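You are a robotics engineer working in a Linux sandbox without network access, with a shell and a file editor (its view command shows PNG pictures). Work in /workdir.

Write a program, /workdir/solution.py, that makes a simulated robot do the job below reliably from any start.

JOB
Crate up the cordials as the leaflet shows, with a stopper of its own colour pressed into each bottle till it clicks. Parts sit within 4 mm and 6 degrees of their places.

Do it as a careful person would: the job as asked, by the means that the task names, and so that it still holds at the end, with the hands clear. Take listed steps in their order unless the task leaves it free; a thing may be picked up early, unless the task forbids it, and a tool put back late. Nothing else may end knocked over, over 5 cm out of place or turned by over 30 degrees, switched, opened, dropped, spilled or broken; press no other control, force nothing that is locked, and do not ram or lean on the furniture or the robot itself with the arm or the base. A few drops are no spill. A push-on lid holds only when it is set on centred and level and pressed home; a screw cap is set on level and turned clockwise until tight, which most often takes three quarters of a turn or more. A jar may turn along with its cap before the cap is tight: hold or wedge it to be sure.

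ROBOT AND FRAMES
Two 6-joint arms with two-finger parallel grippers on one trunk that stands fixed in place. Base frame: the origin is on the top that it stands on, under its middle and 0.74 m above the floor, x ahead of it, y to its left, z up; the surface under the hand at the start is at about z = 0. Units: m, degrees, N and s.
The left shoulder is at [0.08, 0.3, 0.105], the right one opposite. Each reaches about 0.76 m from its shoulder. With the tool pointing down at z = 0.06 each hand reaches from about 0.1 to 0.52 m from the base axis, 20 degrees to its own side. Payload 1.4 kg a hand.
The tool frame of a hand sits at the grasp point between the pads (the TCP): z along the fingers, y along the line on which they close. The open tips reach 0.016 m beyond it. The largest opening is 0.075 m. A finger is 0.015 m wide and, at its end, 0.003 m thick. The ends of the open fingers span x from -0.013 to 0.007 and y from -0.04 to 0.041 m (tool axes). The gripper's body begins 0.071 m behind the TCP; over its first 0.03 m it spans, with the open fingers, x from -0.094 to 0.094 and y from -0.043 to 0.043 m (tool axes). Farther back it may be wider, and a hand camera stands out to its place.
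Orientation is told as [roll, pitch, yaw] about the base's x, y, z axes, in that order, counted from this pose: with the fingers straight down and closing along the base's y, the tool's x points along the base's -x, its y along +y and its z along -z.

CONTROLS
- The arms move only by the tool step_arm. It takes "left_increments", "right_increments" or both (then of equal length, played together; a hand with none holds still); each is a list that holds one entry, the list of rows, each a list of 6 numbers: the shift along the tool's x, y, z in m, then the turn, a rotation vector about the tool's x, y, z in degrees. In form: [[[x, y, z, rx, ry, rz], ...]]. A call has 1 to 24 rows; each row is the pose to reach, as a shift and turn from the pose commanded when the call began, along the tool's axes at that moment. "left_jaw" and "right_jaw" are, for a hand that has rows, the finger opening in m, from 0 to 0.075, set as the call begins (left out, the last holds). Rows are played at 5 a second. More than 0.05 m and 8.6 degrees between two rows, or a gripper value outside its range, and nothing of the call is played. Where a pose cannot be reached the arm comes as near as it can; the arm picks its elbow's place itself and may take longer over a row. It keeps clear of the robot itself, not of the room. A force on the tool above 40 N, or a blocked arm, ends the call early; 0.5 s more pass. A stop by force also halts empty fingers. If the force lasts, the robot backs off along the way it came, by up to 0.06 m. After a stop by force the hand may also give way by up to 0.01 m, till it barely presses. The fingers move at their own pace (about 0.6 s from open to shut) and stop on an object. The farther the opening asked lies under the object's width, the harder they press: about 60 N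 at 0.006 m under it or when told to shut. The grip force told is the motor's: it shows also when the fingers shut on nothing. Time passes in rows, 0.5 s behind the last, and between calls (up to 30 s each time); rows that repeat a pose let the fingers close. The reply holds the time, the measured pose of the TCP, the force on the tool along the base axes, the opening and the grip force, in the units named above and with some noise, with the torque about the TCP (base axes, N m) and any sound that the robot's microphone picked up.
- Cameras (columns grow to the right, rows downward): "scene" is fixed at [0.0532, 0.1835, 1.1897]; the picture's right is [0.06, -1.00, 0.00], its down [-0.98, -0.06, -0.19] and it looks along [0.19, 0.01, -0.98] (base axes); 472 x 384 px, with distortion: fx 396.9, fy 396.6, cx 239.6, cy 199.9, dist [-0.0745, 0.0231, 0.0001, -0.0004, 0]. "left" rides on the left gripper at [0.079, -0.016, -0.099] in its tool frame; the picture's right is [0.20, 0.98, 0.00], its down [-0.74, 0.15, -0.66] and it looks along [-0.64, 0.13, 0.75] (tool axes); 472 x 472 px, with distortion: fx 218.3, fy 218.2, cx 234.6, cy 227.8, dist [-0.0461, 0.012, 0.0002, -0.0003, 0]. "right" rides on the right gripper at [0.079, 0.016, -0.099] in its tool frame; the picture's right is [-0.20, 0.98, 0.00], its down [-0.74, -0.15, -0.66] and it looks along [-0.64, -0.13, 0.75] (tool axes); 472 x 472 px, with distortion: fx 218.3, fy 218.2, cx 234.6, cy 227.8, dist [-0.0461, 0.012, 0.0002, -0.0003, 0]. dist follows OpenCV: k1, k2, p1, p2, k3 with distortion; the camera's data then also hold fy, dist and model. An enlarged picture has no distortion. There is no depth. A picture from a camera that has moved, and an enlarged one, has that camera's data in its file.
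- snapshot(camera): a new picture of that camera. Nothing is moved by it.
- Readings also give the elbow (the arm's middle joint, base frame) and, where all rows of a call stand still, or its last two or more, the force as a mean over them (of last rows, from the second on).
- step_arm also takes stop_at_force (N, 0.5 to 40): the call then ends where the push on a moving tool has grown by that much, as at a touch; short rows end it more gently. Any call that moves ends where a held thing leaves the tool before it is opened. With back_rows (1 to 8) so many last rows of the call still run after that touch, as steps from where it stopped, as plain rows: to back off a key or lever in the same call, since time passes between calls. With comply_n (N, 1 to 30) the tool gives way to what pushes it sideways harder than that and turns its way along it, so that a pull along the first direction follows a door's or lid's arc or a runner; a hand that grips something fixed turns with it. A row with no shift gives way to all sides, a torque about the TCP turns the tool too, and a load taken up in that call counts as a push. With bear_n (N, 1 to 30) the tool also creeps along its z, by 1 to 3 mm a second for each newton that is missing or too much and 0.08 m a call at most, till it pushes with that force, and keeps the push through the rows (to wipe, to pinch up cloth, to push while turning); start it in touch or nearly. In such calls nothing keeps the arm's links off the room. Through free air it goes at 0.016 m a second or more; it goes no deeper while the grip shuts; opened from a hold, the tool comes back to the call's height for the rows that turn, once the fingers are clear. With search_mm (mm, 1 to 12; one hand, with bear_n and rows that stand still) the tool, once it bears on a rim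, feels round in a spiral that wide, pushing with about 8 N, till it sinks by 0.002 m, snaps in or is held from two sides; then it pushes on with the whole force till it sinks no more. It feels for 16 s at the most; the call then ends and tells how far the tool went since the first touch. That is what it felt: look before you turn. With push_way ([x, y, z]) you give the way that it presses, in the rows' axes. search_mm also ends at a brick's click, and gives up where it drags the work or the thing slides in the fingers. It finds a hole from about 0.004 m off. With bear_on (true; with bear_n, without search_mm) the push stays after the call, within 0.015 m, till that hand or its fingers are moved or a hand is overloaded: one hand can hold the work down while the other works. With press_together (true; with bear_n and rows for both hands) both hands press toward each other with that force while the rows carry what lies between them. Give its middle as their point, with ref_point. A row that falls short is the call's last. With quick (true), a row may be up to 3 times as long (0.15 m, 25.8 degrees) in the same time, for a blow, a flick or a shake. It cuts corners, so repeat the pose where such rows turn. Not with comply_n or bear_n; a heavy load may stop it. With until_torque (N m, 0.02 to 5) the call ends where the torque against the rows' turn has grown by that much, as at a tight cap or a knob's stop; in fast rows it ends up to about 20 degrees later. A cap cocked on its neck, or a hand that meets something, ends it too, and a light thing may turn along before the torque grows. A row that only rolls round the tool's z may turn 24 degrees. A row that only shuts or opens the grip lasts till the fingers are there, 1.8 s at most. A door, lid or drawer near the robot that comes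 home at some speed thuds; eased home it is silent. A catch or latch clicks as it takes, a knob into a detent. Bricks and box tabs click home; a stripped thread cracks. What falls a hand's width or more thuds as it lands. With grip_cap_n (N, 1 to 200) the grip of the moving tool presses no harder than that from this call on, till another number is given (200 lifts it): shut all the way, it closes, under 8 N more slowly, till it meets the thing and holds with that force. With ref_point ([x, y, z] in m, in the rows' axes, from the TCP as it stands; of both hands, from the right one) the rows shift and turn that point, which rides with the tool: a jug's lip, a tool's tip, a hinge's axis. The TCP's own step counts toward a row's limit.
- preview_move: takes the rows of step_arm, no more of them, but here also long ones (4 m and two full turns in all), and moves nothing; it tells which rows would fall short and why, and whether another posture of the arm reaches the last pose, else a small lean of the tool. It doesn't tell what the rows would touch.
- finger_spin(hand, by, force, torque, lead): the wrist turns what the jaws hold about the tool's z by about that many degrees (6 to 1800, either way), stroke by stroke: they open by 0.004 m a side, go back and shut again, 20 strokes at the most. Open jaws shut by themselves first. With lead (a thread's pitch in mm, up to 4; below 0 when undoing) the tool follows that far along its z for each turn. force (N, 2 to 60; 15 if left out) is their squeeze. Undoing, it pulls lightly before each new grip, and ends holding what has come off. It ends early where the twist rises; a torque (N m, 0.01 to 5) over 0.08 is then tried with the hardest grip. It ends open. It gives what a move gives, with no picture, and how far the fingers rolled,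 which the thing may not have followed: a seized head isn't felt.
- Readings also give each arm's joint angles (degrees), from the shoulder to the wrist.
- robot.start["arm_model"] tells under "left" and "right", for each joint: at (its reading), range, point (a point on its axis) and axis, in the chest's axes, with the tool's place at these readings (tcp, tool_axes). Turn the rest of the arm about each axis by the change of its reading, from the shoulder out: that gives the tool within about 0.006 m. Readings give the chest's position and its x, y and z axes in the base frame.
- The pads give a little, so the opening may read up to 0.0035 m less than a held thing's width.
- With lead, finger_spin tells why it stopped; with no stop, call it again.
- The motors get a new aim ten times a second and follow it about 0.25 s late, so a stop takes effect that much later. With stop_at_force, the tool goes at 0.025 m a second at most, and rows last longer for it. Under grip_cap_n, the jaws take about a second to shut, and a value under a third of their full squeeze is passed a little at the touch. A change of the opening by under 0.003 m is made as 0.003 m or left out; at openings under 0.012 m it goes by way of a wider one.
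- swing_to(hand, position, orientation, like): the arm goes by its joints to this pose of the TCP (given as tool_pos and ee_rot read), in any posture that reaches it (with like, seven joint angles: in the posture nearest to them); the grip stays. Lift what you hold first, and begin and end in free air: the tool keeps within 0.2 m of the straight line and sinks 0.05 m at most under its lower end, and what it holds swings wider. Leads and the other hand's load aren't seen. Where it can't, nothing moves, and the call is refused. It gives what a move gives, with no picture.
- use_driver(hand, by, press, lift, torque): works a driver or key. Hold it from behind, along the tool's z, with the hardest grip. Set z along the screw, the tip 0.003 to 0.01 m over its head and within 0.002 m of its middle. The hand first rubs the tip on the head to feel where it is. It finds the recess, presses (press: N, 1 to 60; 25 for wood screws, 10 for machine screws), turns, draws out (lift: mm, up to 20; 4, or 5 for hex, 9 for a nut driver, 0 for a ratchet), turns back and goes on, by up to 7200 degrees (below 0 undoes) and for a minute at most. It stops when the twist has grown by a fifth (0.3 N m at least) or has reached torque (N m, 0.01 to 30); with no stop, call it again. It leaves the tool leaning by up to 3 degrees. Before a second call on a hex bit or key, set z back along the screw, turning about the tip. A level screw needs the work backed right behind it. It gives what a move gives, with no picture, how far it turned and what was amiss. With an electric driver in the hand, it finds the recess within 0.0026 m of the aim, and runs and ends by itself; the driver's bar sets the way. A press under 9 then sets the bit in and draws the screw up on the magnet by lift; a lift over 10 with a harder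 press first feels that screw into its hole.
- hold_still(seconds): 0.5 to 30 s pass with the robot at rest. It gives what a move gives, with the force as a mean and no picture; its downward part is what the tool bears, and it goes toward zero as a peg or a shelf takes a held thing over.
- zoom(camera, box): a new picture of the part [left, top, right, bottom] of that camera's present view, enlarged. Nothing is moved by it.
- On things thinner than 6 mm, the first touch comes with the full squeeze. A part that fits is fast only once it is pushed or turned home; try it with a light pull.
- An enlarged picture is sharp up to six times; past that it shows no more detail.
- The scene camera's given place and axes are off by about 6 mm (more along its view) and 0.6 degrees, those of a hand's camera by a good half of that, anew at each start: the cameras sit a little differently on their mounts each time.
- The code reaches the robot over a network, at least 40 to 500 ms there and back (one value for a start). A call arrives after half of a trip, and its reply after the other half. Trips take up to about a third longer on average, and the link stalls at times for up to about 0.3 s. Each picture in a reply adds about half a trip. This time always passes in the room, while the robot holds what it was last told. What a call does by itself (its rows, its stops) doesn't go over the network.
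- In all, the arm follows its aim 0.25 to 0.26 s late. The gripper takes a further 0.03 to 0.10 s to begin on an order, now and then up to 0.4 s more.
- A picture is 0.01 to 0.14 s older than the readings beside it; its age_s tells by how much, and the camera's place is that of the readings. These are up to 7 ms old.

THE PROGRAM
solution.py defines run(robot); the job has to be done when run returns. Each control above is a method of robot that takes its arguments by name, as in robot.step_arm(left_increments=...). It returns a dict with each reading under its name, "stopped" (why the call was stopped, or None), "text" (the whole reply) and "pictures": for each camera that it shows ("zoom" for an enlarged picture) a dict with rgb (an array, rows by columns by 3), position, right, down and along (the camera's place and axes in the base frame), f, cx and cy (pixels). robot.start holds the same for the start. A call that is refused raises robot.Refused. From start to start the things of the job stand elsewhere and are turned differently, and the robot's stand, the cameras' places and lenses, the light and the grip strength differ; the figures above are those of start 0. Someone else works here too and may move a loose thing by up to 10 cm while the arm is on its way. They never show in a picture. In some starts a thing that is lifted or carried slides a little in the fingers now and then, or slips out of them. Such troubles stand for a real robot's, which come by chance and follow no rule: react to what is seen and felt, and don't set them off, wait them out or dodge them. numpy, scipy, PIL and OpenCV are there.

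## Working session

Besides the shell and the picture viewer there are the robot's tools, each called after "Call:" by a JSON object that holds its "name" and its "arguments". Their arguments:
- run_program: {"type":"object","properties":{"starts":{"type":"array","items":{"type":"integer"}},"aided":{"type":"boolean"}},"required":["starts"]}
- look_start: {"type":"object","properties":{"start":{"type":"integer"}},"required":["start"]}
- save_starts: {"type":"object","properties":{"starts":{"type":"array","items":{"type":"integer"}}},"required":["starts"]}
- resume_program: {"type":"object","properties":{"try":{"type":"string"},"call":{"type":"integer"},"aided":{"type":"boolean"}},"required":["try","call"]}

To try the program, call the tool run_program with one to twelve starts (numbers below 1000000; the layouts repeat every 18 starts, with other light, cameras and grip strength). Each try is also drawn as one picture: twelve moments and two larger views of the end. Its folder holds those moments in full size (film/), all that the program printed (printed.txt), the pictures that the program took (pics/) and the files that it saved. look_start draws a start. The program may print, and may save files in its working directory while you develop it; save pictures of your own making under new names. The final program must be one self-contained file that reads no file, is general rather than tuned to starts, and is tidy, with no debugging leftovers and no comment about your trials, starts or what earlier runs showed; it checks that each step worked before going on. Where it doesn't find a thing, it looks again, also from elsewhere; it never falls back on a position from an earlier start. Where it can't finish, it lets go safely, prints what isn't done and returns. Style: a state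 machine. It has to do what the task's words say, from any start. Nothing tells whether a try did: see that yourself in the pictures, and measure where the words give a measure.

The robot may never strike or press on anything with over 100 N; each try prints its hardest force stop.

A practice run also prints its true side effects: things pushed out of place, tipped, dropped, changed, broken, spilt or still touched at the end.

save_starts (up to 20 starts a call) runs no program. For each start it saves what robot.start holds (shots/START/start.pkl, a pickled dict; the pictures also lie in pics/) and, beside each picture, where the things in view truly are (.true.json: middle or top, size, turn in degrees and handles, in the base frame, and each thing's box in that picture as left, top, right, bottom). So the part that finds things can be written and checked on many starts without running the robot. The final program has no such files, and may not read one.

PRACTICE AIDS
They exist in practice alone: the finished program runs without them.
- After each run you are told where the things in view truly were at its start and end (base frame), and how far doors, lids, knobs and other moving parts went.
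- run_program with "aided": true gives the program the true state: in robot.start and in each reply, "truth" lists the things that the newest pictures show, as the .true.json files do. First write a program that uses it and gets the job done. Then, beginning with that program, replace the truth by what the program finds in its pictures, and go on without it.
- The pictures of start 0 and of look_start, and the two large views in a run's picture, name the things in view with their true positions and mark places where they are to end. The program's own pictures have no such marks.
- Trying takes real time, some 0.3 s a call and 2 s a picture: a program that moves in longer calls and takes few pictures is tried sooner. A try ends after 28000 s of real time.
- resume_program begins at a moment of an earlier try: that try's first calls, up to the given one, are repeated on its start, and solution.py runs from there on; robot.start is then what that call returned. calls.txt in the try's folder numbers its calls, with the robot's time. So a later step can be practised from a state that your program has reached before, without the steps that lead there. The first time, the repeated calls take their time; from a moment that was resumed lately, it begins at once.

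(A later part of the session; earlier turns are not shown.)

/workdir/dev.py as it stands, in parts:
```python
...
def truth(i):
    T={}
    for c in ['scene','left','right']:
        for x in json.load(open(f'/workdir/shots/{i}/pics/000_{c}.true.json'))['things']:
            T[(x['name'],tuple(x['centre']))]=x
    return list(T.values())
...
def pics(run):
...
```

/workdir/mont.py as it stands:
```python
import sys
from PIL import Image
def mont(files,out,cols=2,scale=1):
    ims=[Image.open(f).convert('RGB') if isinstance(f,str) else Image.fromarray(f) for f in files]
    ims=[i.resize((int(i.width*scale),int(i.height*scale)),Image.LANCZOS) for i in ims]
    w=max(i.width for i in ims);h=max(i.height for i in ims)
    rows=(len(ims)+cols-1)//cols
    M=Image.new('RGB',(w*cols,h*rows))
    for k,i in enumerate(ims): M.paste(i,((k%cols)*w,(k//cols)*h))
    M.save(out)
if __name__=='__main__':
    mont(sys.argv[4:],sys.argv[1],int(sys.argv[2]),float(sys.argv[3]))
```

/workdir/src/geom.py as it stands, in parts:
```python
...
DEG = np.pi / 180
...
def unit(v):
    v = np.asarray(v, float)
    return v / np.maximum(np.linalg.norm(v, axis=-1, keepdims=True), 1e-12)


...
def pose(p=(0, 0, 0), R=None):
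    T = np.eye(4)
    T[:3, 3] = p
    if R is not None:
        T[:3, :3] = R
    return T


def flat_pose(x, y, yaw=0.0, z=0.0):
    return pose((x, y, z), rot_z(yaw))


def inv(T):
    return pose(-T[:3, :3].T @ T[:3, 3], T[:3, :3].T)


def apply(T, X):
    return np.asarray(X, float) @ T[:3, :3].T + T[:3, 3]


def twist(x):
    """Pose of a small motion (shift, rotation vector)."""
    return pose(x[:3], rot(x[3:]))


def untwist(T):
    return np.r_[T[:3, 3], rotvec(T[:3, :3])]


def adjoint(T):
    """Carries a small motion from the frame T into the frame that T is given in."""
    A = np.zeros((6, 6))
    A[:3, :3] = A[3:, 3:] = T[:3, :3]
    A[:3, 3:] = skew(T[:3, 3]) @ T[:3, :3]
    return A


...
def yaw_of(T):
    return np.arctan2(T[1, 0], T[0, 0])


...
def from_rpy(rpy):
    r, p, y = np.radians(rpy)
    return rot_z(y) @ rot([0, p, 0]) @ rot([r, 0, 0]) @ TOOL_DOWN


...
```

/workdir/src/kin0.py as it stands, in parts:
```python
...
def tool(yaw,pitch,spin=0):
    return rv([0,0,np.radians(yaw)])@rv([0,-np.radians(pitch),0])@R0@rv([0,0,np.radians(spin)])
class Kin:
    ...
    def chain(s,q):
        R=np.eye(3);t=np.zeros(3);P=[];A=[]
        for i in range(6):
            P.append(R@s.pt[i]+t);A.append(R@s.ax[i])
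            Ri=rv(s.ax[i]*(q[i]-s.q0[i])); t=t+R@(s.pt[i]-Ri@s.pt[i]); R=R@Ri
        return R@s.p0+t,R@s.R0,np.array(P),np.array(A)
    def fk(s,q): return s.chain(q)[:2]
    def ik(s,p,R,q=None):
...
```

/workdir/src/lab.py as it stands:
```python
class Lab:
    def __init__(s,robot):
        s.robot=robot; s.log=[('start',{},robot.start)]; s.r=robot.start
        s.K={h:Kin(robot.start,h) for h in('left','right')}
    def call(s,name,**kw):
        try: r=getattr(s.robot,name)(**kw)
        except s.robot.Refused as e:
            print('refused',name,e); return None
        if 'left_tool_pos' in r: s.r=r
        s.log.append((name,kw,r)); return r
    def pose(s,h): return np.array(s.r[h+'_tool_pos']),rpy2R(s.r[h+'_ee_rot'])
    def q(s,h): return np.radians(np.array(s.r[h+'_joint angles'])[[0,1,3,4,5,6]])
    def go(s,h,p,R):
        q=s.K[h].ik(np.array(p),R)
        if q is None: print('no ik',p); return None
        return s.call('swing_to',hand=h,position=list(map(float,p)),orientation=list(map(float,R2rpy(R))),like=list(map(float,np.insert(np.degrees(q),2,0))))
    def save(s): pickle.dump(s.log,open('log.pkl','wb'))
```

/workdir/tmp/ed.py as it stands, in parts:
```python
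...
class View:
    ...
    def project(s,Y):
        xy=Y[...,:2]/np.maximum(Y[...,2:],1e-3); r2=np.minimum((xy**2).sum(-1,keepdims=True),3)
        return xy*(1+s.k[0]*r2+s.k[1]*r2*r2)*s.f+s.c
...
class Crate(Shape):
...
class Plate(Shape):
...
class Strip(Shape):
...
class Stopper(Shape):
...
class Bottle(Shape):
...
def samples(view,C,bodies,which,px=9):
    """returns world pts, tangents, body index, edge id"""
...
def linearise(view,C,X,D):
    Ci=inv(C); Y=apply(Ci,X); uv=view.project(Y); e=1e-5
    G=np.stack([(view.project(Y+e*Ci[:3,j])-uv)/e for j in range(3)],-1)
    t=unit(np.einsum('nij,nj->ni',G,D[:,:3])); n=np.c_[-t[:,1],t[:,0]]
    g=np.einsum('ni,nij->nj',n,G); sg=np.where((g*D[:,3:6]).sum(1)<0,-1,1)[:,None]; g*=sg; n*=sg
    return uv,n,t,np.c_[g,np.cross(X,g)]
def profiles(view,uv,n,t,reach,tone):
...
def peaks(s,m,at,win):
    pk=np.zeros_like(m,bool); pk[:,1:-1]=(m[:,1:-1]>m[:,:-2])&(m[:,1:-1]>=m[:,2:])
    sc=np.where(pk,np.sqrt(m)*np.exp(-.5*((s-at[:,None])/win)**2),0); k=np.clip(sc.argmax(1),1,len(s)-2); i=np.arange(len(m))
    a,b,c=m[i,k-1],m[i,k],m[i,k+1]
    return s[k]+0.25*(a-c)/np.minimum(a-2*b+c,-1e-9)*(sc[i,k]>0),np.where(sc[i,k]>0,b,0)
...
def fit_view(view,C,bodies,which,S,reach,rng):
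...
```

View /workdir/tmp/a.png

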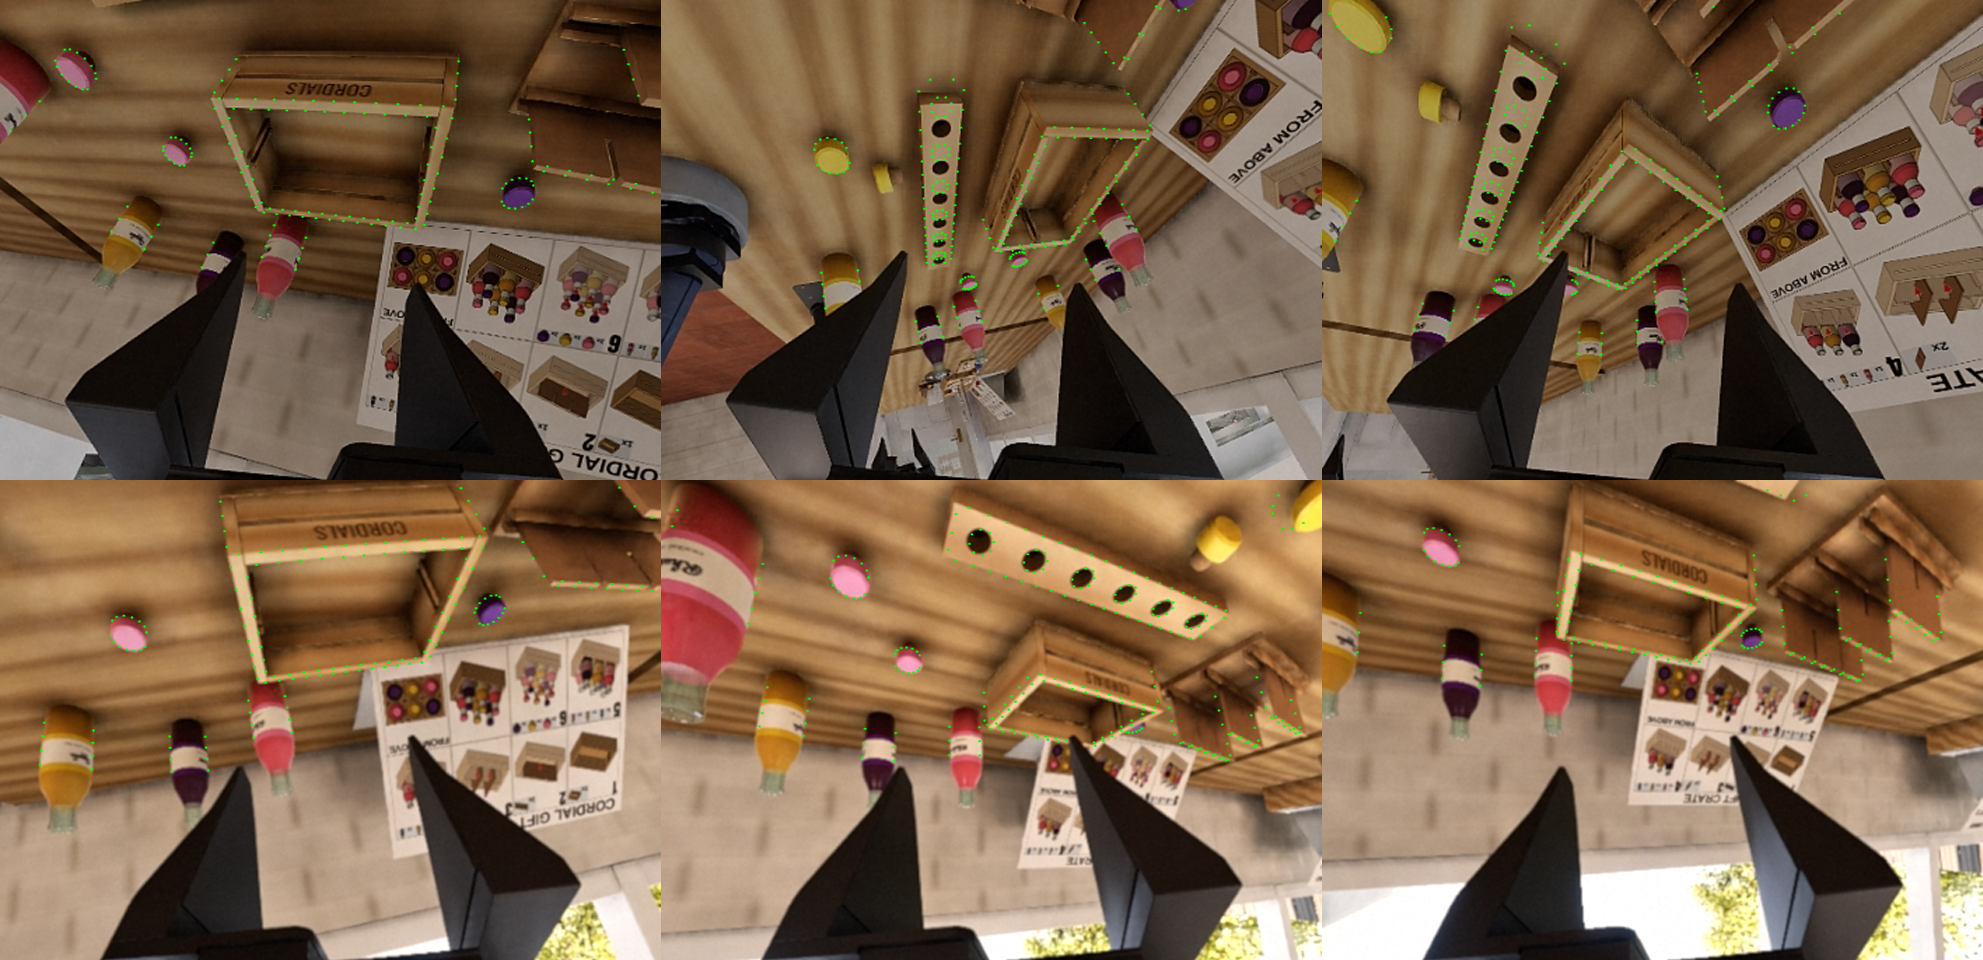

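```bash
cd /workdir; cat > tmp/ba.py <<'E'
from dev import *
sys.path.insert(0,'tmp')
from ed import *
import warnings; warnings.simplefilter('ignore')
run=sys.argv[1]
log,P=pics(run)
rng=np.random.default_rng(0)
T=truth(3);bodies=[]
for x in T:
    c=x['centre'];n=x['name']
    if 'crate' in n: bodies.append((Crate(),flat_pose(c[0],c[1],x['yaw']*DEG)))
    elif 'divider' in n: bodies.append((Plate(x['size'][0]/2),flat_pose(c[0],c[1],x['yaw']*DEG,.012)))
    elif 'bottle' in n: bodies.append((Bottle(),flat_pose(c[0],c[1])))
    elif 'stopper' in n and x['tilt']==0: bodies.append((Stopper(),flat_pose(c[0],c[1])))
V=[View(p) for p in P[:72]]
for h in(0,36):
    mx=np.percentile(np.array([v.rgb[...,0].astype(int)*2-v.rgb[...,2] for v in V[h:h+36]]),90,axis=0)
    m=cv2.dilate((mx<85).astype(np.uint8),np.ones((7,7)))>0
    m[330:]=True
    for v in V[h:h+36]: v.mask=m
def prior(v,a=.008,b=.04):
    A=adjoint(v.given);return A@np.diag([a]*3+[b]*3)**2@A.T
Cs=[fit_view(v,v.given,bodies,range(len(bodies)),prior(v),35,rng)[0] for v in V]
bodies.append((Strip(),flat_pose(.2635,-.045,-88*DEG)))
nb=len(bodies)
ss=[]
for i in(4,8,12,16,20,24,28):
    A=adjoint(bodies[-1][1]);S=A@np.diag([.01,.004,.001,1e-4,1e-4,.02])**2@A.T
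    C,_=fit_view(V[i],Cs[i],bodies,[nb-1],S,25,rng); ss.append(Cs[i]@inv(C)@bodies[-1][1])
x,y=np.median([s[:2,3] for s in ss],0);bodies[-1]=(bodies[-1][0],flat_pose(x,y,np.median([yaw_of(s) for s in ss])))
Cs=[fit_view(v,v.given,bodies,range(len(bodies)),prior(v),35,rng)[0] for v in V]
T0=[b[1] for b in bodies]
for it in range(6):
    N=6*(len(V)+nb);H=np.zeros((N,N));g=np.zeros(N);Hs=[];R=[]
    for i,v in enumerate(V):
        X,D,B,E=samples(v,Cs[i],bodies,range(nb)); uv,n,t,J=linearise(v,Cs[i],X,D); s,m=profiles(v,uv,n,t,5,D[:,6:])
        r,st=peaks(s,m,np.zeros(len(m)),1.5); w=st/(st+.06)/(1+(r/1.)**2)**2; R.append(np.c_[B,r,w])
        a=slice(6*i,6*i+6); Hs.append(J.T@(J*w[:,None]))
        for b in np.unique(B):
            k=B==b;h=J[k].T@(J[k]*w[k,None]);gg=J[k].T@(w*r)[k];c=slice(6*(len(V)+b),6*(len(V)+b)+6)
            H[a,a]+=h;H[c,c]+=h;H[a,c]-=h;H[c,a]-=h;g[a]-=gg;g[c]+=gg
        H[a,a]+=np.linalg.inv(prior(v))*.1
    for b in range(nb):
        sh=bodies[b][0];c=slice(6*(len(V)+b),6*(len(V)+b)+6)
        sd={Crate:[.0003,.0003,.0003,1e-4,1e-4,.005],Plate:[.0005,.0005,.0005,.03,1e-4,.006],Strip:[.01,.01,.005,1e-4,1e-4,.05],Bottle:[.0003,.0003,1e-4,1e-4,1e-4,1e-4],Stopper:[.0003,.0003,.0003,1e-4,1e-4,1e-4]}[type(sh)]
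        A=adjoint(T0[b]);W=np.linalg.inv(A@np.diag(sd)**2@A.T)*10;H[c,c]+=W;g[c]-=W@untwist(bodies[b][1]@inv(T0[b]))
    x=np.linalg.solve(H,g).reshape(-1,6)
    Cs=[twist(x[i])@C for i,C in enumerate(Cs)];bodies=[(sh,twist(x[len(V)+b])@Tb) for b,(sh,Tb) in enumerate(bodies)]
R=np.concatenate(R)
for b in range(nb):
    k=R[:,0]==b; d=untwist(inv(T0[b])@bodies[b][1])
    if b<4 or b==nb-1: print(type(bodies[b][0]).__name__,(d[:3]*1e3).round(1),(d[3:]/DEG).round(2),np.average(R[k,1],weights=R[k,2]).round(2),R[k,2].mean().round(2))
print(bodies[-1][1][:3,3])
pickle.dump((bodies,Cs,Hs),open(f'tmp/{run}.pkl','wb'))
E
for r in 3 21 39; do ./py tmp/ba.py 004_start$r; done
cat > tmp/t.py <<'E'
from dev import *
sys.path.insert(0,'tmp')
from ed import *
from kin0 import *
run=sys.argv[1]
log,P=pics(run);bodies,Cs,Hs=pickle.load(open(f'tmp/{run}.pkl','rb'))
for h,o in(('left',0),):
    K=Kin(log[0][2],h);K.lim*=2;K.lim[2,0]=-1;qp=None
    for i in range(o,o+36):
        p=P[i];v=View(p);r=p['r'];Tt=pose(r[h+'_tool_pos'],from_rpy(r[h+'_ee_rot']));q=np.radians(np.array(r[h+'_joint angles'])[[0,1,3,4,5,6]])
        X=inv(Tt)@v.given; Tr=Cs[i]@inv(X)
        q0=K.ik(Tt[:3,3],Tt[:3,:3],q);q1=K.ik(Tr[:3,3],Tr[:3,:3],q)
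        d=untwist(inv(Tt)@Tr)
        print((q/DEG).round(0),((q1-q0)/DEG).round(1),np.sign(q-qp).astype(int) if qp is not None else '',(d[:3]*1e3).round(1),(d[3:]/DEG).round(1));qp=q
E
./py tmp/t.py 004_start3
```

```text
Crate [-0.   0.1 -0.2] [ 0.   -0.   -0.23] -0.02 0.62
Plate [-0.1 -0.1  0. ] [ 0.38 -0.    0.25] -0.05 0.48
Plate [-0.1 -0.1  0. ] [ 0.25 -0.    0.22] -0.06 0.54
Plate [0.1 0.1 0. ] [-0.02 -0.    0.23] -0.05 0.54
Strip [-4.2 -1.4  0.4] [-0.  0. -0.] 0.16 0.37
[ 0.2653 -0.0499  0.0004]
Crate [-0.1 -0.1 -0.2] [ 0.   -0.   -0.24] -0.14 0.59
Plate [-0.1 -0.1  0. ] [ 0.34 -0.    0.26] -0.1 0.44
Plate [-0.1 -0.1  0.1] [ 0.36 -0.    0.2 ] -0.1 0.46
Plate [0.1 0.1 0. ] [ 0.   -0.    0.23] -0.13 0.51
Strip [-2.9 -0.5  1.4] [-0.    0.    0.07] 0.1 0.39
[ 0.2647 -0.0482  0.0014]
Crate [-0.1  0.  -0.3] [ 0.   -0.   -0.19] -0.11 0.55
Plate [-0.1 -0.1  0.1] [ 0.31 -0.    0.23] -0.03 0.42
Plate [-0.1 -0.1  0.1] [ 0.35 -0.    0.2 ] -0.1 0.44
Plate [0.1 0.1 0. ] [-0.02 -0.    0.25] -0.09 0.49
Strip [-3.7 -2.   0.6] [-0.    0.   -0.05] 0.17 0.36
[ 0.2654 -0.0492  0.0006]
[39.  3. 73. 75. 90. 21.] [ 2.   1.3 -2.8  1.   4.7  2.4]  [-6.9 -2.6 -2.2] [-3.3 -1.9 -0.7]
[52. -5. 95. 76. 99.  7.] [ 2.1  1.2 -2.2  0.6  4.2  2.8] [ 1 -1  1  1  1 -1] [-8.5 -0.1 -4.3] [-3.5 -1.3 -0.8]
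[  7. -18.  97.  79.  71. -46.] [ 3.3 -0.1 -1.1 -0.1  4.9  3.7] [-1 -1  1  1 -1 -1] [-2.9  0.1 -3.4] [-2.9  2.2 -0.4]
[ 50. -12.  86.  69. 109.  15.] [ 2.8  1.4 -2.7  1.3  5.2  2.9] [ 1  1 -1 -1  1  1] [-8.6 -2.2 -5.4] [-3.2 -1.7 -0.9]
[ 54. -34. 109.  67. 104.  14.] [ 3.7  1.7 -3.   1.7  5.7  3.9] [ 1 -1  1 -1 -1 -1] [-10.1  -0.9  -6.4] [-3.1 -1.4 -1. ]
[ 50.   3.  75.  82. 100.  23.] [ 2.2  1.1 -2.   0.3  4.6  2.4] [-1  1 -1  1 -1  1] [-7.4 -3.3 -2.4] [-3.  -2.5 -0.5]
[42. -5. 97. 64. 94. 27.] [ 2.   0.7 -1.3 -0.1  4.5  2.1] [-1 -1  1 -1 -1  1] [-6.9 -2.6 -1.1] [-2.8 -2.6 -0.4]
[ 73.  -6.  97.  82. 109.  48.] [ 2.3  2.1 -3.1  1.3  4.4  3.2] [ 1 -1  1  1  1  1] [-9.6 -6.2 -4.8] [-2.2 -3.5 -0.9]
[ 52.  -8.  80.  84. 102.  24.] [ 2.5  1.3 -2.6  0.9  4.6  2.7] [-1 -1 -1  1 -1 -1] [-8.  -2.8 -4.3] [-2.9 -2.3 -0.6]
[ 53.   5.  68.  82. 101.  -3.] [ 2.3  2.  -3.7  1.5  4.7  2.9] [ 1  1 -1 -1 -1 -1] [-9.2 -0.5 -5. ] [-3.7 -0.6 -0.9]
[ 22. -39. 111.  80.  78. -39.] [ 5.2  0.1 -1.2 -0.4  6.   5.2] [-1 -1  1 -1 -1 -1] [-3.   2.3 -4.4] [-3.3  1.6 -0.4]
[ 60. -21.  99.  77.  95.  47.] [ 2.   0.9 -1.6  0.2  4.6  2.3] [ 1  1 -1 -1  1  1] [-8.2 -2.6 -1.5] [-1.9 -3.3 -0.5]
[ 41. -30. 101.  78.  81. -52.] [ 5.2  0.5 -1.3 -0.2  6.4  5. ] [-1 -1  1  1 -1 -1] [-5.3  1.8 -3.8] [-2.7  2.3 -0.5]
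[ 27.   9.  79.  78.  71. -54.] [ 3.  -0.2 -0.3 -1.   4.8  3.5] [-1  1 -1  1 -1 -1] [-5.8 -1.2  0.4] [-3.   2.8 -0.3]
[ 61.  -5. 102.  58. 109.  77.] [ 1.5  0.4 -1.4  0.5  4.3  1.9] [ 1 -1  1 -1  1  1] [-6.1 -5.5 -3. ] [ 0.1 -3.8 -0.8]
[ 28.  11.  68.  69.  68. -14.] [ 2.5  1.2 -3.   1.1  5.2  2.7] [-1  1 -1  1 -1 -1] [-6.3 -2.9  0.6] [-3.8  0.9 -0.5]
[ 40. -39. 117.  74.  96.   5.] [ 2.9  0.7 -1.5  0.2  4.7  3.1] [ 1 -1  1  1  1  1] [-7.3  2.8 -4.1] [-3.2 -1.3 -0.7]
[ 18. -15. 100.  72.  80. -14.] [ 2.5  0.2 -1.2  0.   4.5  2.8] [-1  1 -1 -1 -1 -1] [-4.1  0.8 -2.9] [-3.6  0.2 -0.4]
[ 28.  -3.  87.  73.  77. -45.] [ 2.5  0.1 -0.7 -0.5  4.6  3.3] [ 1  1 -1  1 -1 -1] [-4.2  0.9 -1.8] [-3.1  2.  -0.8]
[ 53.  15.  65.  79. 114.  91.] [ 1.9  0.1 -0.6  0.1  5.   2.2] [ 1  1 -1  1  1  1] [-2.5 -4.6 -4. ] [ 1.3 -4.2 -0.8]
[42.  5. 83. 76. 88. -2.] [ 2.2  1.5 -2.7  0.7  4.3  2.6] [-1 -1  1 -1 -1 -1] [-8.6 -1.4 -2.4] [-3.7 -0.5 -0.6]
[ 19.   5.  77.  82.  66. -52.] [ 2.8 -0.2 -0.3 -1.   4.5  3.4] [-1  1 -1  1 -1 -1] [-3.8 -0.9  1.1] [-2.7  2.6 -0.4]
[44.  5. 77. 81. 94. 36.] [ 1.7  1.2 -2.3  0.6  4.4  2.3] [ 1 -1  1 -1  1  1] [-7.3 -2.9 -1.8] [-2.6 -2.9 -0.7]
[ 60.  -8.  92.  73. 104.  50.] [ 1.8  1.2 -2.3  0.8  4.5  2.3] [ 1 -1  1 -1  1  1] [-8.1 -4.4 -2.9] [-1.8 -3.4 -0.7]
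[ 26.  -1.  76.  84.  79. -37.] [ 2.5  0.5 -1.4 -0.1  4.4  3.1] [-1  1 -1  1 -1 -1] [-5.1  0.6 -2. ] [-3.1  1.5 -0.6]
[  1. -32. 110.  61.  63. -62.] [ 3.8 -1.  -0.4 -0.3  5.8  3.8] [-1 -1  1 -1 -1 -1] [-2.5 -1.2 -3.8] [-2.   2.7 -0.6]
[ 58. -46. 117.  81. 109.  28.] [ 3.5  0.6 -1.8  0.5  5.   3.7] [ 1 -1  1  1  1  1] [-10.8   1.6  -5.3] [-2.  -3.2 -1.1]
[ 46.  26.  54.  81. 100.  26.] [ 1.9  2.3 -4.6  2.1  4.2  2.3] [-1  1 -1  1 -1 -1] [-6.9 -5.6 -3.5] [-3.  -2.2 -0.7]
[ 39. -27. 106.  81.  90. -24.] [ 3.8  0.8 -1.4 -0.1  5.   4.1] [-1 -1  1  0 -1 -1] [-6.1  2.4 -3.9] [-3.7  0.6 -0.5]
[ 27.  -1.  83.  73.  74. -55.] [ 3.1 -0.3 -0.2 -0.8  5.1  3.7] [-1  1 -1 -1 -1 -1] [-5.5 -1.4 -0.9] [-2.8  2.6 -0.6]
[32. -6. 83. 80. 66.  1.] [ 1.   1.1 -2.2  0.5  3.5  1.7] [ 1 -1 -1  1 -1  1] [-6.2  3.3 -1.2] [-3.1 -0.3 -0.7]
[64.  4. 79. 70. 97. 33.] [ 1.8  1.9 -3.6  1.5  4.5  2.3] [ 1  1 -1 -1  1  1] [-8.8 -5.  -2.6] [-2.8 -2.5 -0.7]
[ 79. -20. 105.  59. 125.  41.] [ 2.5  2.  -3.   1.6  5.1  2.9] [ 1 -1  1 -1  1  1] [-11.2  -5.5  -4.9] [-2.2 -3.  -1. ]
[ 54.  -6.  88.  65. 112.  22.] [ 2.4  1.6 -3.   1.4  4.8  2.7] [-1  1 -1  1 -1 -1] [-9.3 -3.9 -5.4] [-2.8 -2.1 -0.9]
[ 87.  16.  68.  79. 138.  84.] [ 1.9  2.2 -3.9  2.3  4.7  2.7] [ 1  1 -1  1  1  1] [ -6.  -10.1  -7. ] [ 0.6 -4.2 -1. ]
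[ 71.  -6.  90.  79. 105.  89.] [ 2.1  0.5 -1.3  0.3  4.6  2.1] [-1 -1  1  1 -1  1] [-3.4 -5.8 -2.7] [ 1.  -4.  -0.4]
```

```bash
cd /workdir; cat > tmp/reg.py <<'E'
from dev import *
sys.path.insert(0,'tmp')
from ed import *
from kin0 import *
from scipy.optimize import least_squares
def load(run,h):
    log,P=pics(run);bodies,Cs,Hs=pickle.load(open(f'tmp/{run}.pkl','rb'));o=0 if h=='left' else 36
    K=Kin(log[0][2],h);K.lim*=2;K.lim[2,0]=-1;D=[];qp=None
    for i in range(o,o+36):
        p=P[i];v=View(p);r=p['r'];Tt=pose(r[h+'_tool_pos'],from_rpy(r[h+'_ee_rot']));q=np.radians(np.array(r[h+'_joint angles'])[[0,1,3,4,5,6]])
        X=inv(Tt)@v.given
        q=K.ik(Tt[:3,3],Tt[:3,:3],q)
        pp,RR,Pt,A=K.chain(q)
        com=[(Pt[1]+Pt[2])/2,(Pt[2]+Pt[3])/2,Pt[4],Pt[5]+RR[:,2]*0.03];ms=[1.3,1.0,0.4,1.0];first=[1,2,3,5]
        tau=np.array([sum(m*9.81*A[j]@np.cross(c-Pt[j],[0,0,-1]) for c,m,f in zip(com,ms,first) if j<=f) for j in range(6)])
        Ad=adjoint(Cs[i]);W=np.linalg.cholesky(np.linalg.inv(np.linalg.inv(Ad.T@Hs[i]@Ad*.5+1e-3*np.eye(6))+np.diag([.0003]*3+[.001]*3)**2)).T
        D.append(dict(q=q,X=X,C=Cs[i],W=W,tau=tau,dir=np.sign(q-qp) if qp is not None else 0*q));qp=q
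    return K,D
terms=dict(off=(6,.05),he=(6,np.array([.003]*3+[.006]*3)),flex=(6,.02),back=(6,.01),gsign=(6,.02),base=(6,np.array([.003]*3+[.01]*3)),gain=(6,.03),tool=(6,np.array([.01]*3+[.05]*3)),sin=(12,.02),links=(6,.003))
def fit(K,D,use,verbose=True):
    sd=np.concatenate([np.ones(terms[u][0])*terms[u][1] for u in use]);idx=np.cumsum([0]+[terms[u][0] for u in use])
    def err(x):
        p={u:x[idx[i]:idx[i+1]] for i,u in enumerate(use)};z=np.zeros(6);E=[]
        for d in D:
            q=d['q']+p.get('off',z)+p.get('flex',z)*d['tau']+p.get('back',z)*d['dir']+p.get('gsign',z)*np.tanh(d['tau']/.05)+p.get('gain',z)*(d['q']-K.q0)
            if 'sin' in p: q=q+p['sin'][:6]*np.sin(2*d['q'])+p['sin'][6:]*np.cos(2*d['q'])
            b=pose([.06,.3*np.sign(K.pt[0,1]),0])
            T=b@twist(p.get('base',z))@inv(b)@pose(*K.fk(q))@twist(p.get('tool',z))@d['X']@twist(p.get('he',z))
            E.append(untwist(inv(T)@d['C']))
        return np.array(E),p
    def f(x):
        E,_=err(x*sd);r=np.array([d['W']@e for d,e in zip(D,E)]);n=np.linalg.norm(r,axis=1,keepdims=True)
        return np.r_[(r/(1+(n/6)**2)**.25).ravel(),x]
    s=least_squares(f,np.zeros(len(sd)),method='lm',max_nfev=len(sd)*6);E,p=err(s.x*sd)
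    print(use,'cost %.0f'%s.cost,'med mm',(np.median(np.abs(E[:,:3]),0)*1e3).round(2),'deg',(np.median(np.abs(E[:,3:]),0)/DEG).round(2))
    if verbose:
        for u,v in p.items(): print('     ',u,np.r_[v[:3]*1e3,v[3:]/DEG].round(2) if u in('he','base','tool') else (v/DEG).round(2))
    return E
if __name__=='__main__':
  for run,h in(('004_start3','left'),('004_start21','right')):
    K,D=load(run,h)
    fit(K,D,['off','he'])
    for e in ['flex','back','gsign','base','gain','tool','sin']: fit(K,D,['off','he',e],e in('flex','tool','back'))
E
./py tmp/reg.py
```

```text
['off', 'he'] cost 215 med mm [1.18 1.09 0.61] deg [0.18 0.21 0.15]
      off [ 1.6   0.19 -0.16 -0.55  3.88  2.14]
      he [-3.54  4.23 -0.23 -0.29  0.19  0.34]
['off', 'he', 'flex'] cost 197 med mm [0.77 1.1  0.8 ] deg [0.18 0.16 0.14]
      off [ 1.62 -0.15 -1.24 -0.45  3.89  2.15]
      he [-3.69  3.49  1.18 -0.24  0.2   0.35]
      flex [0.   0.04 0.17 0.26 0.42 0.  ]
['off', 'he', 'back'] cost 194 med mm [1.05 1.15 0.68] deg [0.17 0.15 0.15]
      off [ 1.59  0.18 -0.14 -0.58  3.87  2.12]
      he [-3.43  4.25 -0.33 -0.27  0.19  0.33]
      back [-0.1   0.03 -0.01 -0.02 -0.05 -0.07]
['off', 'he', 'gsign'] cost 199 med mm [0.88 1.12 0.72] deg [0.13 0.19 0.15]
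['off', 'he', 'base'] cost 144 med mm [0.72 0.71 0.34] deg [0.13 0.14 0.08]
['off', 'he', 'gain'] cost 196 med mm [0.86 1.06 0.79] deg [0.17 0.15 0.13]
['off', 'he', 'tool'] cost 212 med mm [1.19 1.09 0.59] deg [0.19 0.2  0.15]
      off [ 1.6   0.18 -0.14 -0.56  3.88  1.12]
      he [-0.15  0.01 -0.54  0.   -0.02  0.05]
      tool [-4.47 -2.78 -3.03 -0.41 -0.21 -0.94]
['off', 'he', 'sin'] cost 176 med mm [0.7  0.98 0.77] deg [0.15 0.13 0.14]
['off', 'he'] cost 394 med mm [1.03 0.95 0.69] deg [0.11 0.11 0.1 ]
      off [-0.05  0.64  0.16  1.09  2.02  0.5 ]
      he [ 0.21  1.11 -3.11 -0.16 -0.22 -0.13]
['off', 'he', 'flex'] cost 350 med mm [1.1  1.17 0.51] deg [0.17 0.12 0.13]
      off [-0.06  1.43 -2.72  1.53  2.03  0.49]
      he [-0.2  -1.02 -2.87 -0.23 -0.19 -0.08]
      flex [ 0.   -0.07  0.37  0.23 -0.08  0.  ]
['off', 'he', 'back'] cost 311 med mm [0.52 1.04 0.54] deg [0.16 0.09 0.09]
      off [-0.06  1.03 -0.26  1.21  2.03  0.5 ]
      he [-0.45  0.11 -4.16 -0.23 -0.18 -0.11]
      back [-0.2  -0.11 -0.   -0.05 -0.05 -0.15]
['off', 'he', 'gsign'] cost 389 med mm [0.99 0.99 0.73] deg [0.15 0.13 0.11]
['off', 'he', 'base'] cost 231 med mm [0.7  0.61 0.51] deg [0.12 0.08 0.08]
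['off', 'he', 'gain'] cost 316 med mm [0.96 1.22 0.44] deg [0.22 0.12 0.13]
['off', 'he', 'tool'] cost 394 med mm [1.03 0.93 0.68] deg [0.11 0.11 0.1 ]
      off [-0.05  0.63  0.17  1.09  2.02  0.25]
      he [ 0.18  0.35 -1.16  0.01 -0.02  0.04]
      tool [ 0.5  -0.13 -2.24  0.3  -0.11  0.25]
['off', 'he', 'sin'] cost 309 med mm [1.   1.19 0.54] deg [0.2  0.09 0.15]
```

```bash
cd /workdir; cat > tmp/t.py <<'E'
import sys;sys.path.insert(0,'tmp')
from reg import *
terms['flex']=(6,.005);terms['back']=(6,.003);terms['gsign']=(6,.004)
for run in('004_start3','004_start21','004_start39'):
  for h in('left','right'):
    K,D=load(run,h);print(run,h)
    fit(K,D,['off','he','base','back','flex'])
    fit(K,D,['off','he','base','back','flex','gain','gsign'],False)
E
./py tmp/t.py
```

```text
004_start3 left
['off', 'he', 'base', 'back', 'flex'] cost 103 med mm [0.75 0.72 0.45] deg [0.12 0.11 0.08]
      off [ 0.99  0.63 -1.42 -0.55  3.99  1.54]
      he [-1.23  4.24  2.65  0.07  0.05  0.06]
      base [-4.3  -3.93 -0.13 -0.36 -0.54 -0.04]
      back [-0.11  0.01 -0.   -0.01 -0.03 -0.06]
      flex [ 0.    0.03  0.18  0.18  0.56 -0.  ]
['off', 'he', 'base', 'back', 'flex', 'gain', 'gsign'] cost 84 med mm [0.86 0.79 0.48] deg [0.14 0.11 0.04]
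004_start3 right
['off', 'he', 'base', 'back', 'flex'] cost 81 med mm [0.78 1.07 0.45] deg [0.2  0.1  0.08]
      off [ 0.21  0.56 -0.78  1.62  1.8   0.98]
      he [ 1.57  2.03  0.26 -0.4   0.2   0.18]
      base [ 9.56  1.3  -2.53  0.06 -0.79  0.01]
      back [-0.16 -0.02 -0.01 -0.01 -0.06 -0.06]
      flex [0.   0.01 0.16 0.22 0.52 0.  ]
['off', 'he', 'base', 'back', 'flex', 'gain', 'gsign'] cost 71 med mm [0.71 1.13 0.44] deg [0.17 0.1  0.07]
004_start21 left
['off', 'he', 'base', 'back', 'flex'] cost 72 med mm [0.53 0.66 0.4 ] deg [0.13 0.09 0.07]
      off [ 1.05  0.45 -1.13 -0.65  4.07  1.36]
      he [2.74 0.97 2.1  0.05 0.28 0.12]
      base [-3.55 -4.06  0.08 -0.29 -0.71 -0.04]
      back [-0.11 -0.02 -0.01 -0.02 -0.05 -0.1 ]
      flex [0.   0.05 0.17 0.15 0.55 0.  ]
['off', 'he', 'base', 'back', 'flex', 'gain', 'gsign'] cost 55 med mm [0.48 0.8  0.45] deg [0.1  0.07 0.07]
004_start21 right
['off', 'he', 'base', 'back', 'flex'] cost 188 med mm [0.5  0.56 0.34] deg [0.09 0.07 0.06]
      off [ 0.12  0.51 -0.8   1.79  1.78  0.96]
      he [-0.7  -0.67 -6.05 -0.12 -0.11 -0.11]
      base [ 9.94  3.16 -1.97  0.08 -0.88  0.  ]
      back [-0.13 -0.01  0.   -0.02 -0.07 -0.07]
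      flex [0.   0.01 0.19 0.07 0.39 0.  ]
['off', 'he', 'base', 'back', 'flex', 'gain', 'gsign'] cost 177 med mm [0.45 0.6  0.36] deg [0.11 0.07 0.05]
004_start39 left
['off', 'he', 'base', 'back', 'flex'] cost 78 med mm [0.67 0.76 0.36] deg [0.1  0.08 0.08]
      off [ 0.99  0.54 -1.17 -0.68  4.05  1.79]
      he [1.25 1.99 0.49 0.21 0.13 0.04]
      base [-2.81 -2.39  0.32 -0.32 -0.73 -0.04]
      back [-0.13 -0.02 -0.02 -0.02 -0.04 -0.09]
      flex [0.   0.04 0.16 0.2  0.72 0.  ]
['off', 'he', 'base', 'back', 'flex', 'gain', 'gsign'] cost 59 med mm [0.69 0.87 0.43] deg [0.13 0.08 0.05]
004_start39 right
['off', 'he', 'base', 'back', 'flex'] cost 207 med mm [0.56 1.   0.39] deg [0.16 0.08 0.07]
      off [ 0.18  0.23 -0.39  1.48  1.79  1.04]
      he [-0.42 -0.14  5.16  0.1  -0.14 -0.03]
      base [ 8.06  1.75 -1.59 -0.12 -0.76  0.01]
      back [-0.15 -0.03 -0.01 -0.02 -0.04 -0.06]
      flex [ 0.    0.02  0.15  0.19  0.5  -0.  ]
['off', 'he', 'base', 'back', 'flex', 'gain', 'gsign'] cost 203 med mm [0.61 1.01 0.43] deg [0.15 0.1  0.07]
```

```bash
cd /workdir
cat > tmp/e4.py <<'E'
def zoom_at(L,cam,p,X,half):
    R=np.array([p['right'],p['down'],p['along']]).T
    Y=(np.array(X)-p['position'])@R; r2=(Y[0]**2+Y[1]**2)/Y[2]**2; d=1+p['dist'][0]*r2+p['dist'][1]*r2*r2
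    u,v=p['f']*Y[0]/Y[2]*d+p['cx'],p['f']*Y[1]/Y[2]*d+p['cy']; h=p['f']*half/Y[2]
    H,W=p['rgb'].shape[:2]
    return L.call('zoom',camera=cam,box=[int(max(0,u-h)),int(max(0,v-h)),int(min(W,u+h)),int(min(H,v+h))])
def run(robot):
    L=Lab(robot); sc=robot.start['pictures']['scene']
    for h,sg in(('left',1),('right',-1)):
        L.call('step_arm',**{h+'_increments':[[[0,0,-0.025,0,0,0]]]})
    h='left'
    L.go(h,[0.3,0.3,0.24],tool(0,30))
    for jaw in (0.075,0.03):
      L.call('step_arm',left_increments=[[[0]*6]],left_jaw=jaw)
      for sp in (0,45,90,-90):
        p=np.array([0.42,-0.0,0.3]);R=tool(-40,80,sp)
        L.go(h,p,R); zoom_at(L,'scene',sc,p+R@[0,0,-0.07],0.13)
    L.go(h,[0.36,0.1,0.16],tool(-30,25))
    np.set_printoptions(precision=1,suppress=True)
    p0,R0_=L.pose(h)
    for d in [[1,0,0]]*5+[[-1,0,0]]*5+[[0,1,0]]*5+[[0,-1,0]]*5+[[0,0,1]]*5+[[0,0,-1]]*5:
        p1,R1=L.pose(h);t=L.r['time_s']
        L.call('step_arm',left_increments=[[list(R1.T@np.array(d)*0.001)+[0,0,0]]])
        print(d,(L.pose(h)[0]-p0)*1e3,Rot.from_matrix(L.pose(h)[1]@R0_.T).as_rotvec(degrees=True),L.r['left_ft_force'],round(L.r['time_s']-t,1))
    for i in range(2):
        L.call('hold_still',seconds=1);print((L.pose(h)[0]-p0)*1e3,L.r['left_mean force'])
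    L.save()
E
cat src/kin0.py src/lab.py tmp/e4.py > solution.py
```

```text
(no output)
```

Call:
{"name": "run_program", "arguments": {"starts": [21], "aided": true}}

```text
start 21: the program ran to its end; ended at 48 s after 54 calls; force stops 0; side effects: none; picture: runs/006_start21/film.png
truly, at the start (base frame, m): cordial crate middle [0.401, 0.018, 0.037], turned -92.0 degrees; long divider middle [0.379, 0.263, 0.055], turned -99.0 degrees; short divider middle [0.28, 0.278, 0.055], turned -99.0 degrees; short divider middle [0.329, 0.271, 0.055], turned -99.0 degrees; plum cordial bottle middle [0.246, -0.396, 0.083], turned 153.0 degrees; apple cordial bottle middle [0.548, -0.347, 0.083], turned -73.0 degrees; rhubarb cordial bottle middle [0.334, -0.351, 0.083], turned -154.0 degrees; rhubarb cordial bottle middle [0.561, -0.081, 0.083], turned -121.0 degrees; apple cordial bottle middle [0.111, -0.151, 0.083], turned 9.0 degrees; plum cordial bottle middle [0.621, -0.218, 0.083], turned 95.0 degrees; purple stopper middle [0.186, 0.221, 0.015], turned -78.0 degrees; yellow stopper middle [0.203, 0.017, 0.015], turned 98.0 degrees; pink stopper middle [0.424, -0.195, 0.015], turned -91.0 degrees; pink stopper middle [0.331, -0.257, 0.015], turned 17.0 degrees; yellow stopper middle [0.151, 0.053, 0.015], turned -19.0 degrees; purple stopper middle [0.459, 0.205, 0.015], turned 99.0 degrees
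truly, at the end (base frame, m): cordial crate middle [0.401, 0.018, 0.037], turned -92.0 degrees; long divider middle [0.379, 0.263, 0.055], turned -99.0 degrees; short divider middle [0.28, 0.278, 0.055], turned -99.0 degrees; short divider middle [0.329, 0.271, 0.055], turned -99.0 degrees; plum cordial bottle middle [0.246, -0.396, 0.083], turned 153.0 degrees; apple cordial bottle middle [0.548, -0.347, 0.083], turned -73.0 degrees; rhubarb cordial bottle middle [0.334, -0.351, 0.083], turned -154.0 degrees; rhubarb cordial bottle middle [0.561, -0.081, 0.083], turned -121.0 degrees; apple cordial bottle middle [0.111, -0.151, 0.083], turned 9.0 degrees; plum cordial bottle middle [0.621, -0.218, 0.083], turned 95.0 degrees; purple stopper middle [0.186, 0.221, 0.015], turned -78.0 degrees; yellow stopper middle [0.203, 0.017, 0.015], turned 98.0 degrees; pink stopper middle [0.424, -0.195, 0.015], turned -91.0 degrees; pink stopper middle [0.331, -0.257, 0.015], turned 17.0 degrees; yellow stopper middle [0.151, 0.053, 0.015], turned -19.0 degrees; purple stopper middle [0.459, 0.205, 0.015], turned 99.0 degrees
[1, 0, 0] [-0.1  0.  -0.1] [0. 0. 0.] [-3.1, 2.9, -3.0] 0.8
[1, 0, 0] [ 1.7 -1.2  0.1] [0. 0. 0.] [-3.4, 2.3, -1.6] 0.9
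[1, 0, 0] [ 2.8 -1.2  0.5] [ 0.  -0.  -0.1] [-4.7, 2.5, -2.5] 0.8
[1, 0, 0] [ 3.3 -1.8  1. ] [ 0.  -0.  -0.2] [-4.9, 3.6, -4.3] 0.9
[1, 0, 0] [ 4.3 -1.4  0.5] [ 0.1 -0.  -0.2] [-2.8, 2.0, -2.3] 0.9
[-1, 0, 0] [ 4.2 -1.5  0.6] [ 0.1 -0.  -0.2] [-2.6, 1.9, -2.8] 0.9
[-1, 0, 0] [ 3.8 -2.   0.4] [ 0.1 -0.  -0.3] [-1.3, 2.1, -1.5] 0.9
[-1, 0, 0] [ 3.6 -2.1  0.5] [ 0.1 -0.  -0.3] [0.6, 0.6, -0.2] 0.8
[-1, 0, 0] [ 3.4 -2.3  0.5] [ 0.1 -0.  -0.4] [1.6, 0.2, -0.8] 0.9
[-1, 0, 0] [ 2.8 -3.1  0.6] [ 0.2 -0.1 -0.4] [1.1, -0.7, 1.0] 0.8
[0, 1, 0] [ 3.  -2.7  0.5] [ 0.2 -0.1 -0.4] [1.5, 0.0, 1.5] 0.9
[0, 1, 0] [ 3.4 -2.1  0.5] [ 0.2 -0.1 -0.3] [2.4, -0.4, 1.4] 0.9
[0, 1, 0] [ 3.5 -1.3  0.3] [ 0.2 -0.  -0.3] [2.3, -1.6, 1.5] 0.8
[0, 1, 0] [ 3.  -0.8 -0.6] [ 0.3  0.1 -0.2] [3.3, -2.0, 2.3] 0.9
[0, 1, 0] [ 3.2 -0.4 -0.6] [ 0.3  0.1 -0.3] [3.1, -1.8, 0.9] 0.8
[0, -1, 0] [ 3.2 -0.4 -0.6] [ 0.3  0.1 -0.3] [2.3, -1.9, 1.2] 0.8
[0, -1, 0] [ 3.  -0.6 -0.6] [ 0.3  0.  -0.3] [2.9, -2.1, 0.8] 1.0
[0, -1, 0] [ 2.8 -0.9 -0.7] [ 0.3  0.  -0.4] [2.1, -0.4, 0.3] 0.8
[0, -1, 0] [ 2.5 -1.7 -0.4] [ 0.3  0.  -0.5] [1.9, -1.1, -0.1] 0.8
[0, -1, 0] [ 2.5 -1.8 -0.5] [ 0.4  0.1 -0.5] [0.1, 0.8, -0.2] 0.9
[0, 0, 1] [ 2.2 -1.7 -0.5] [ 0.4  0.1 -0.5] [-0.2, 0.6, -1.2] 0.9
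[0, 0, 1] [ 1.6 -1.3 -0.6] [ 0.5  0.3 -0.5] [-1.0, 0.8, -0.7] 0.8
[0, 0, 1] [ 1.1 -1.1 -0.5] [ 0.5  0.4 -0.5] [-3.5, 2.5, -4.4] 0.9
[0, 0, 1] [ 1.1 -1.3  1. ] [ 0.5  0.4 -0.5] [-0.2, 2.0, -3.1] 0.8
[0, 0, 1] [ 1.  -1.   1.8] [ 0.5  0.4 -0.5] [-2.1, 2.5, -3.5] 0.9
[0, 0, -1] [ 0.8 -1.2  2.1] [ 0.5  0.4 -0.6] [-0.8, 1.2, -2.2] 0.8
[0, 0, -1] [ 0.9 -1.1  2.2] [ 0.5  0.4 -0.6] [0.7, 0.4, 0.3] 0.9
[0, 0, -1] [ 0.9 -1.1  2.1] [ 0.5  0.4 -0.6] [1.9, -1.2, 0.8] 0.8
[0, 0, -1] [ 0.9 -1.   1.8] [ 0.5  0.4 -0.6] [1.7, -1.0, 0.5] 0.9
[0, 0, -1] [ 0.7 -0.8  0.9] [ 0.5  0.4 -0.5] [3.9, -2.2, 3.0] 0.8
[ 0.5 -0.8  0.5] [2.12, -1.31, 1.76]
[ 0.4 -0.8  0.5] [2.0, -0.65, 1.58]
```

```bash
cd /workdir; head -8 runs/006*/printed.txt; cat > tmp/t.py <<'E'
import sys;sys.path.insert(0,'tmp')
from reg import *
log,P=pics('006_*');K=Kin(log[0][2],'left');K.lim*=2
ims=[]
for i,p in enumerate(P):
    v=View(p);r=p['r'];q=np.radians(np.array(r['left_joint angles'])[[0,1,3,4,5,6]])
    b=pose([.06,.3,0]);T=b@twist([-.0035,-.004,0,-.3*DEG,-.7*DEG,0])@inv(b)@pose(*K.fk(q+np.radians([1.05,.45,-.3,-.3,4.07,1.36])))
    C=v.given@twist([0,0,0,0,0,0]); 
    sp=(0,45,90,-90)[i%4]
    if sp==45: continue
    a=np.arange(-.11,.11,1/2500);z=np.arange(.03,-.2,-1/2500);A,Z=np.meshgrid(a,z)
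    X=np.stack([A,0*A,Z],-1) if sp else np.stack([0*A,A,Z],-1)
    im=cv2.remap(v.rgb,v.project(apply(inv(C)@T,X)).astype(np.float32),None,cv2.INTER_CUBIC)
    im=(255*(im/255.)**.55).astype(np.uint8)
    for k in range(-10,11,2): im[:,int((k*.01+.11)*2500)]=(0,255,0) if k else (255,0,0)
    for k in range(-18,3,2): im[int((.03-k*.01)*2500)]=(0,255,0) if k else (255,0,0)
    print(sp,T[:3,:3].T@unit(C[:3,3]-T[:3,3]))
    ims.append(im)
mont(ims,'tmp/a.png',3)
E
./py tmp/t.py
```

```text
[1, 0, 0] [-0.1  0.  -0.1] [0. 0. 0.] [-3.1, 2.9, -3.0] 0.8
[1, 0, 0] [ 1.7 -1.2  0.1] [0. 0. 0.] [-3.4, 2.3, -1.6] 0.9
[1, 0, 0] [ 2.8 -1.2  0.5] [ 0.  -0.  -0.1] [-4.7, 2.5, -2.5] 0.8
[1, 0, 0] [ 3.3 -1.8  1. ] [ 0.  -0.  -0.2] [-4.9, 3.6, -4.3] 0.9
[1, 0, 0] [ 4.3 -1.4  0.5] [ 0.1 -0.  -0.2] [-2.8, 2.0, -2.3] 0.9
[-1, 0, 0] [ 4.2 -1.5  0.6] [ 0.1 -0.  -0.2] [-2.6, 1.9, -2.8] 0.9
[-1, 0, 0] [ 3.8 -2.   0.4] [ 0.1 -0.  -0.3] [-1.3, 2.1, -1.5] 0.9
[-1, 0, 0] [ 3.6 -2.1  0.5] [ 0.1 -0.  -0.3] [0.6, 0.6, -0.2] 0.8
0 [-0.8477 -0.2752 -0.4535]
90 [-0.2724  0.8428 -0.4642]
-90 [ 0.2579 -0.8429 -0.4722]
0 [-0.8483 -0.2699 -0.4556]
90 [-0.2742  0.8435 -0.4619]
-90 [ 0.2545 -0.8443 -0.4716]
```

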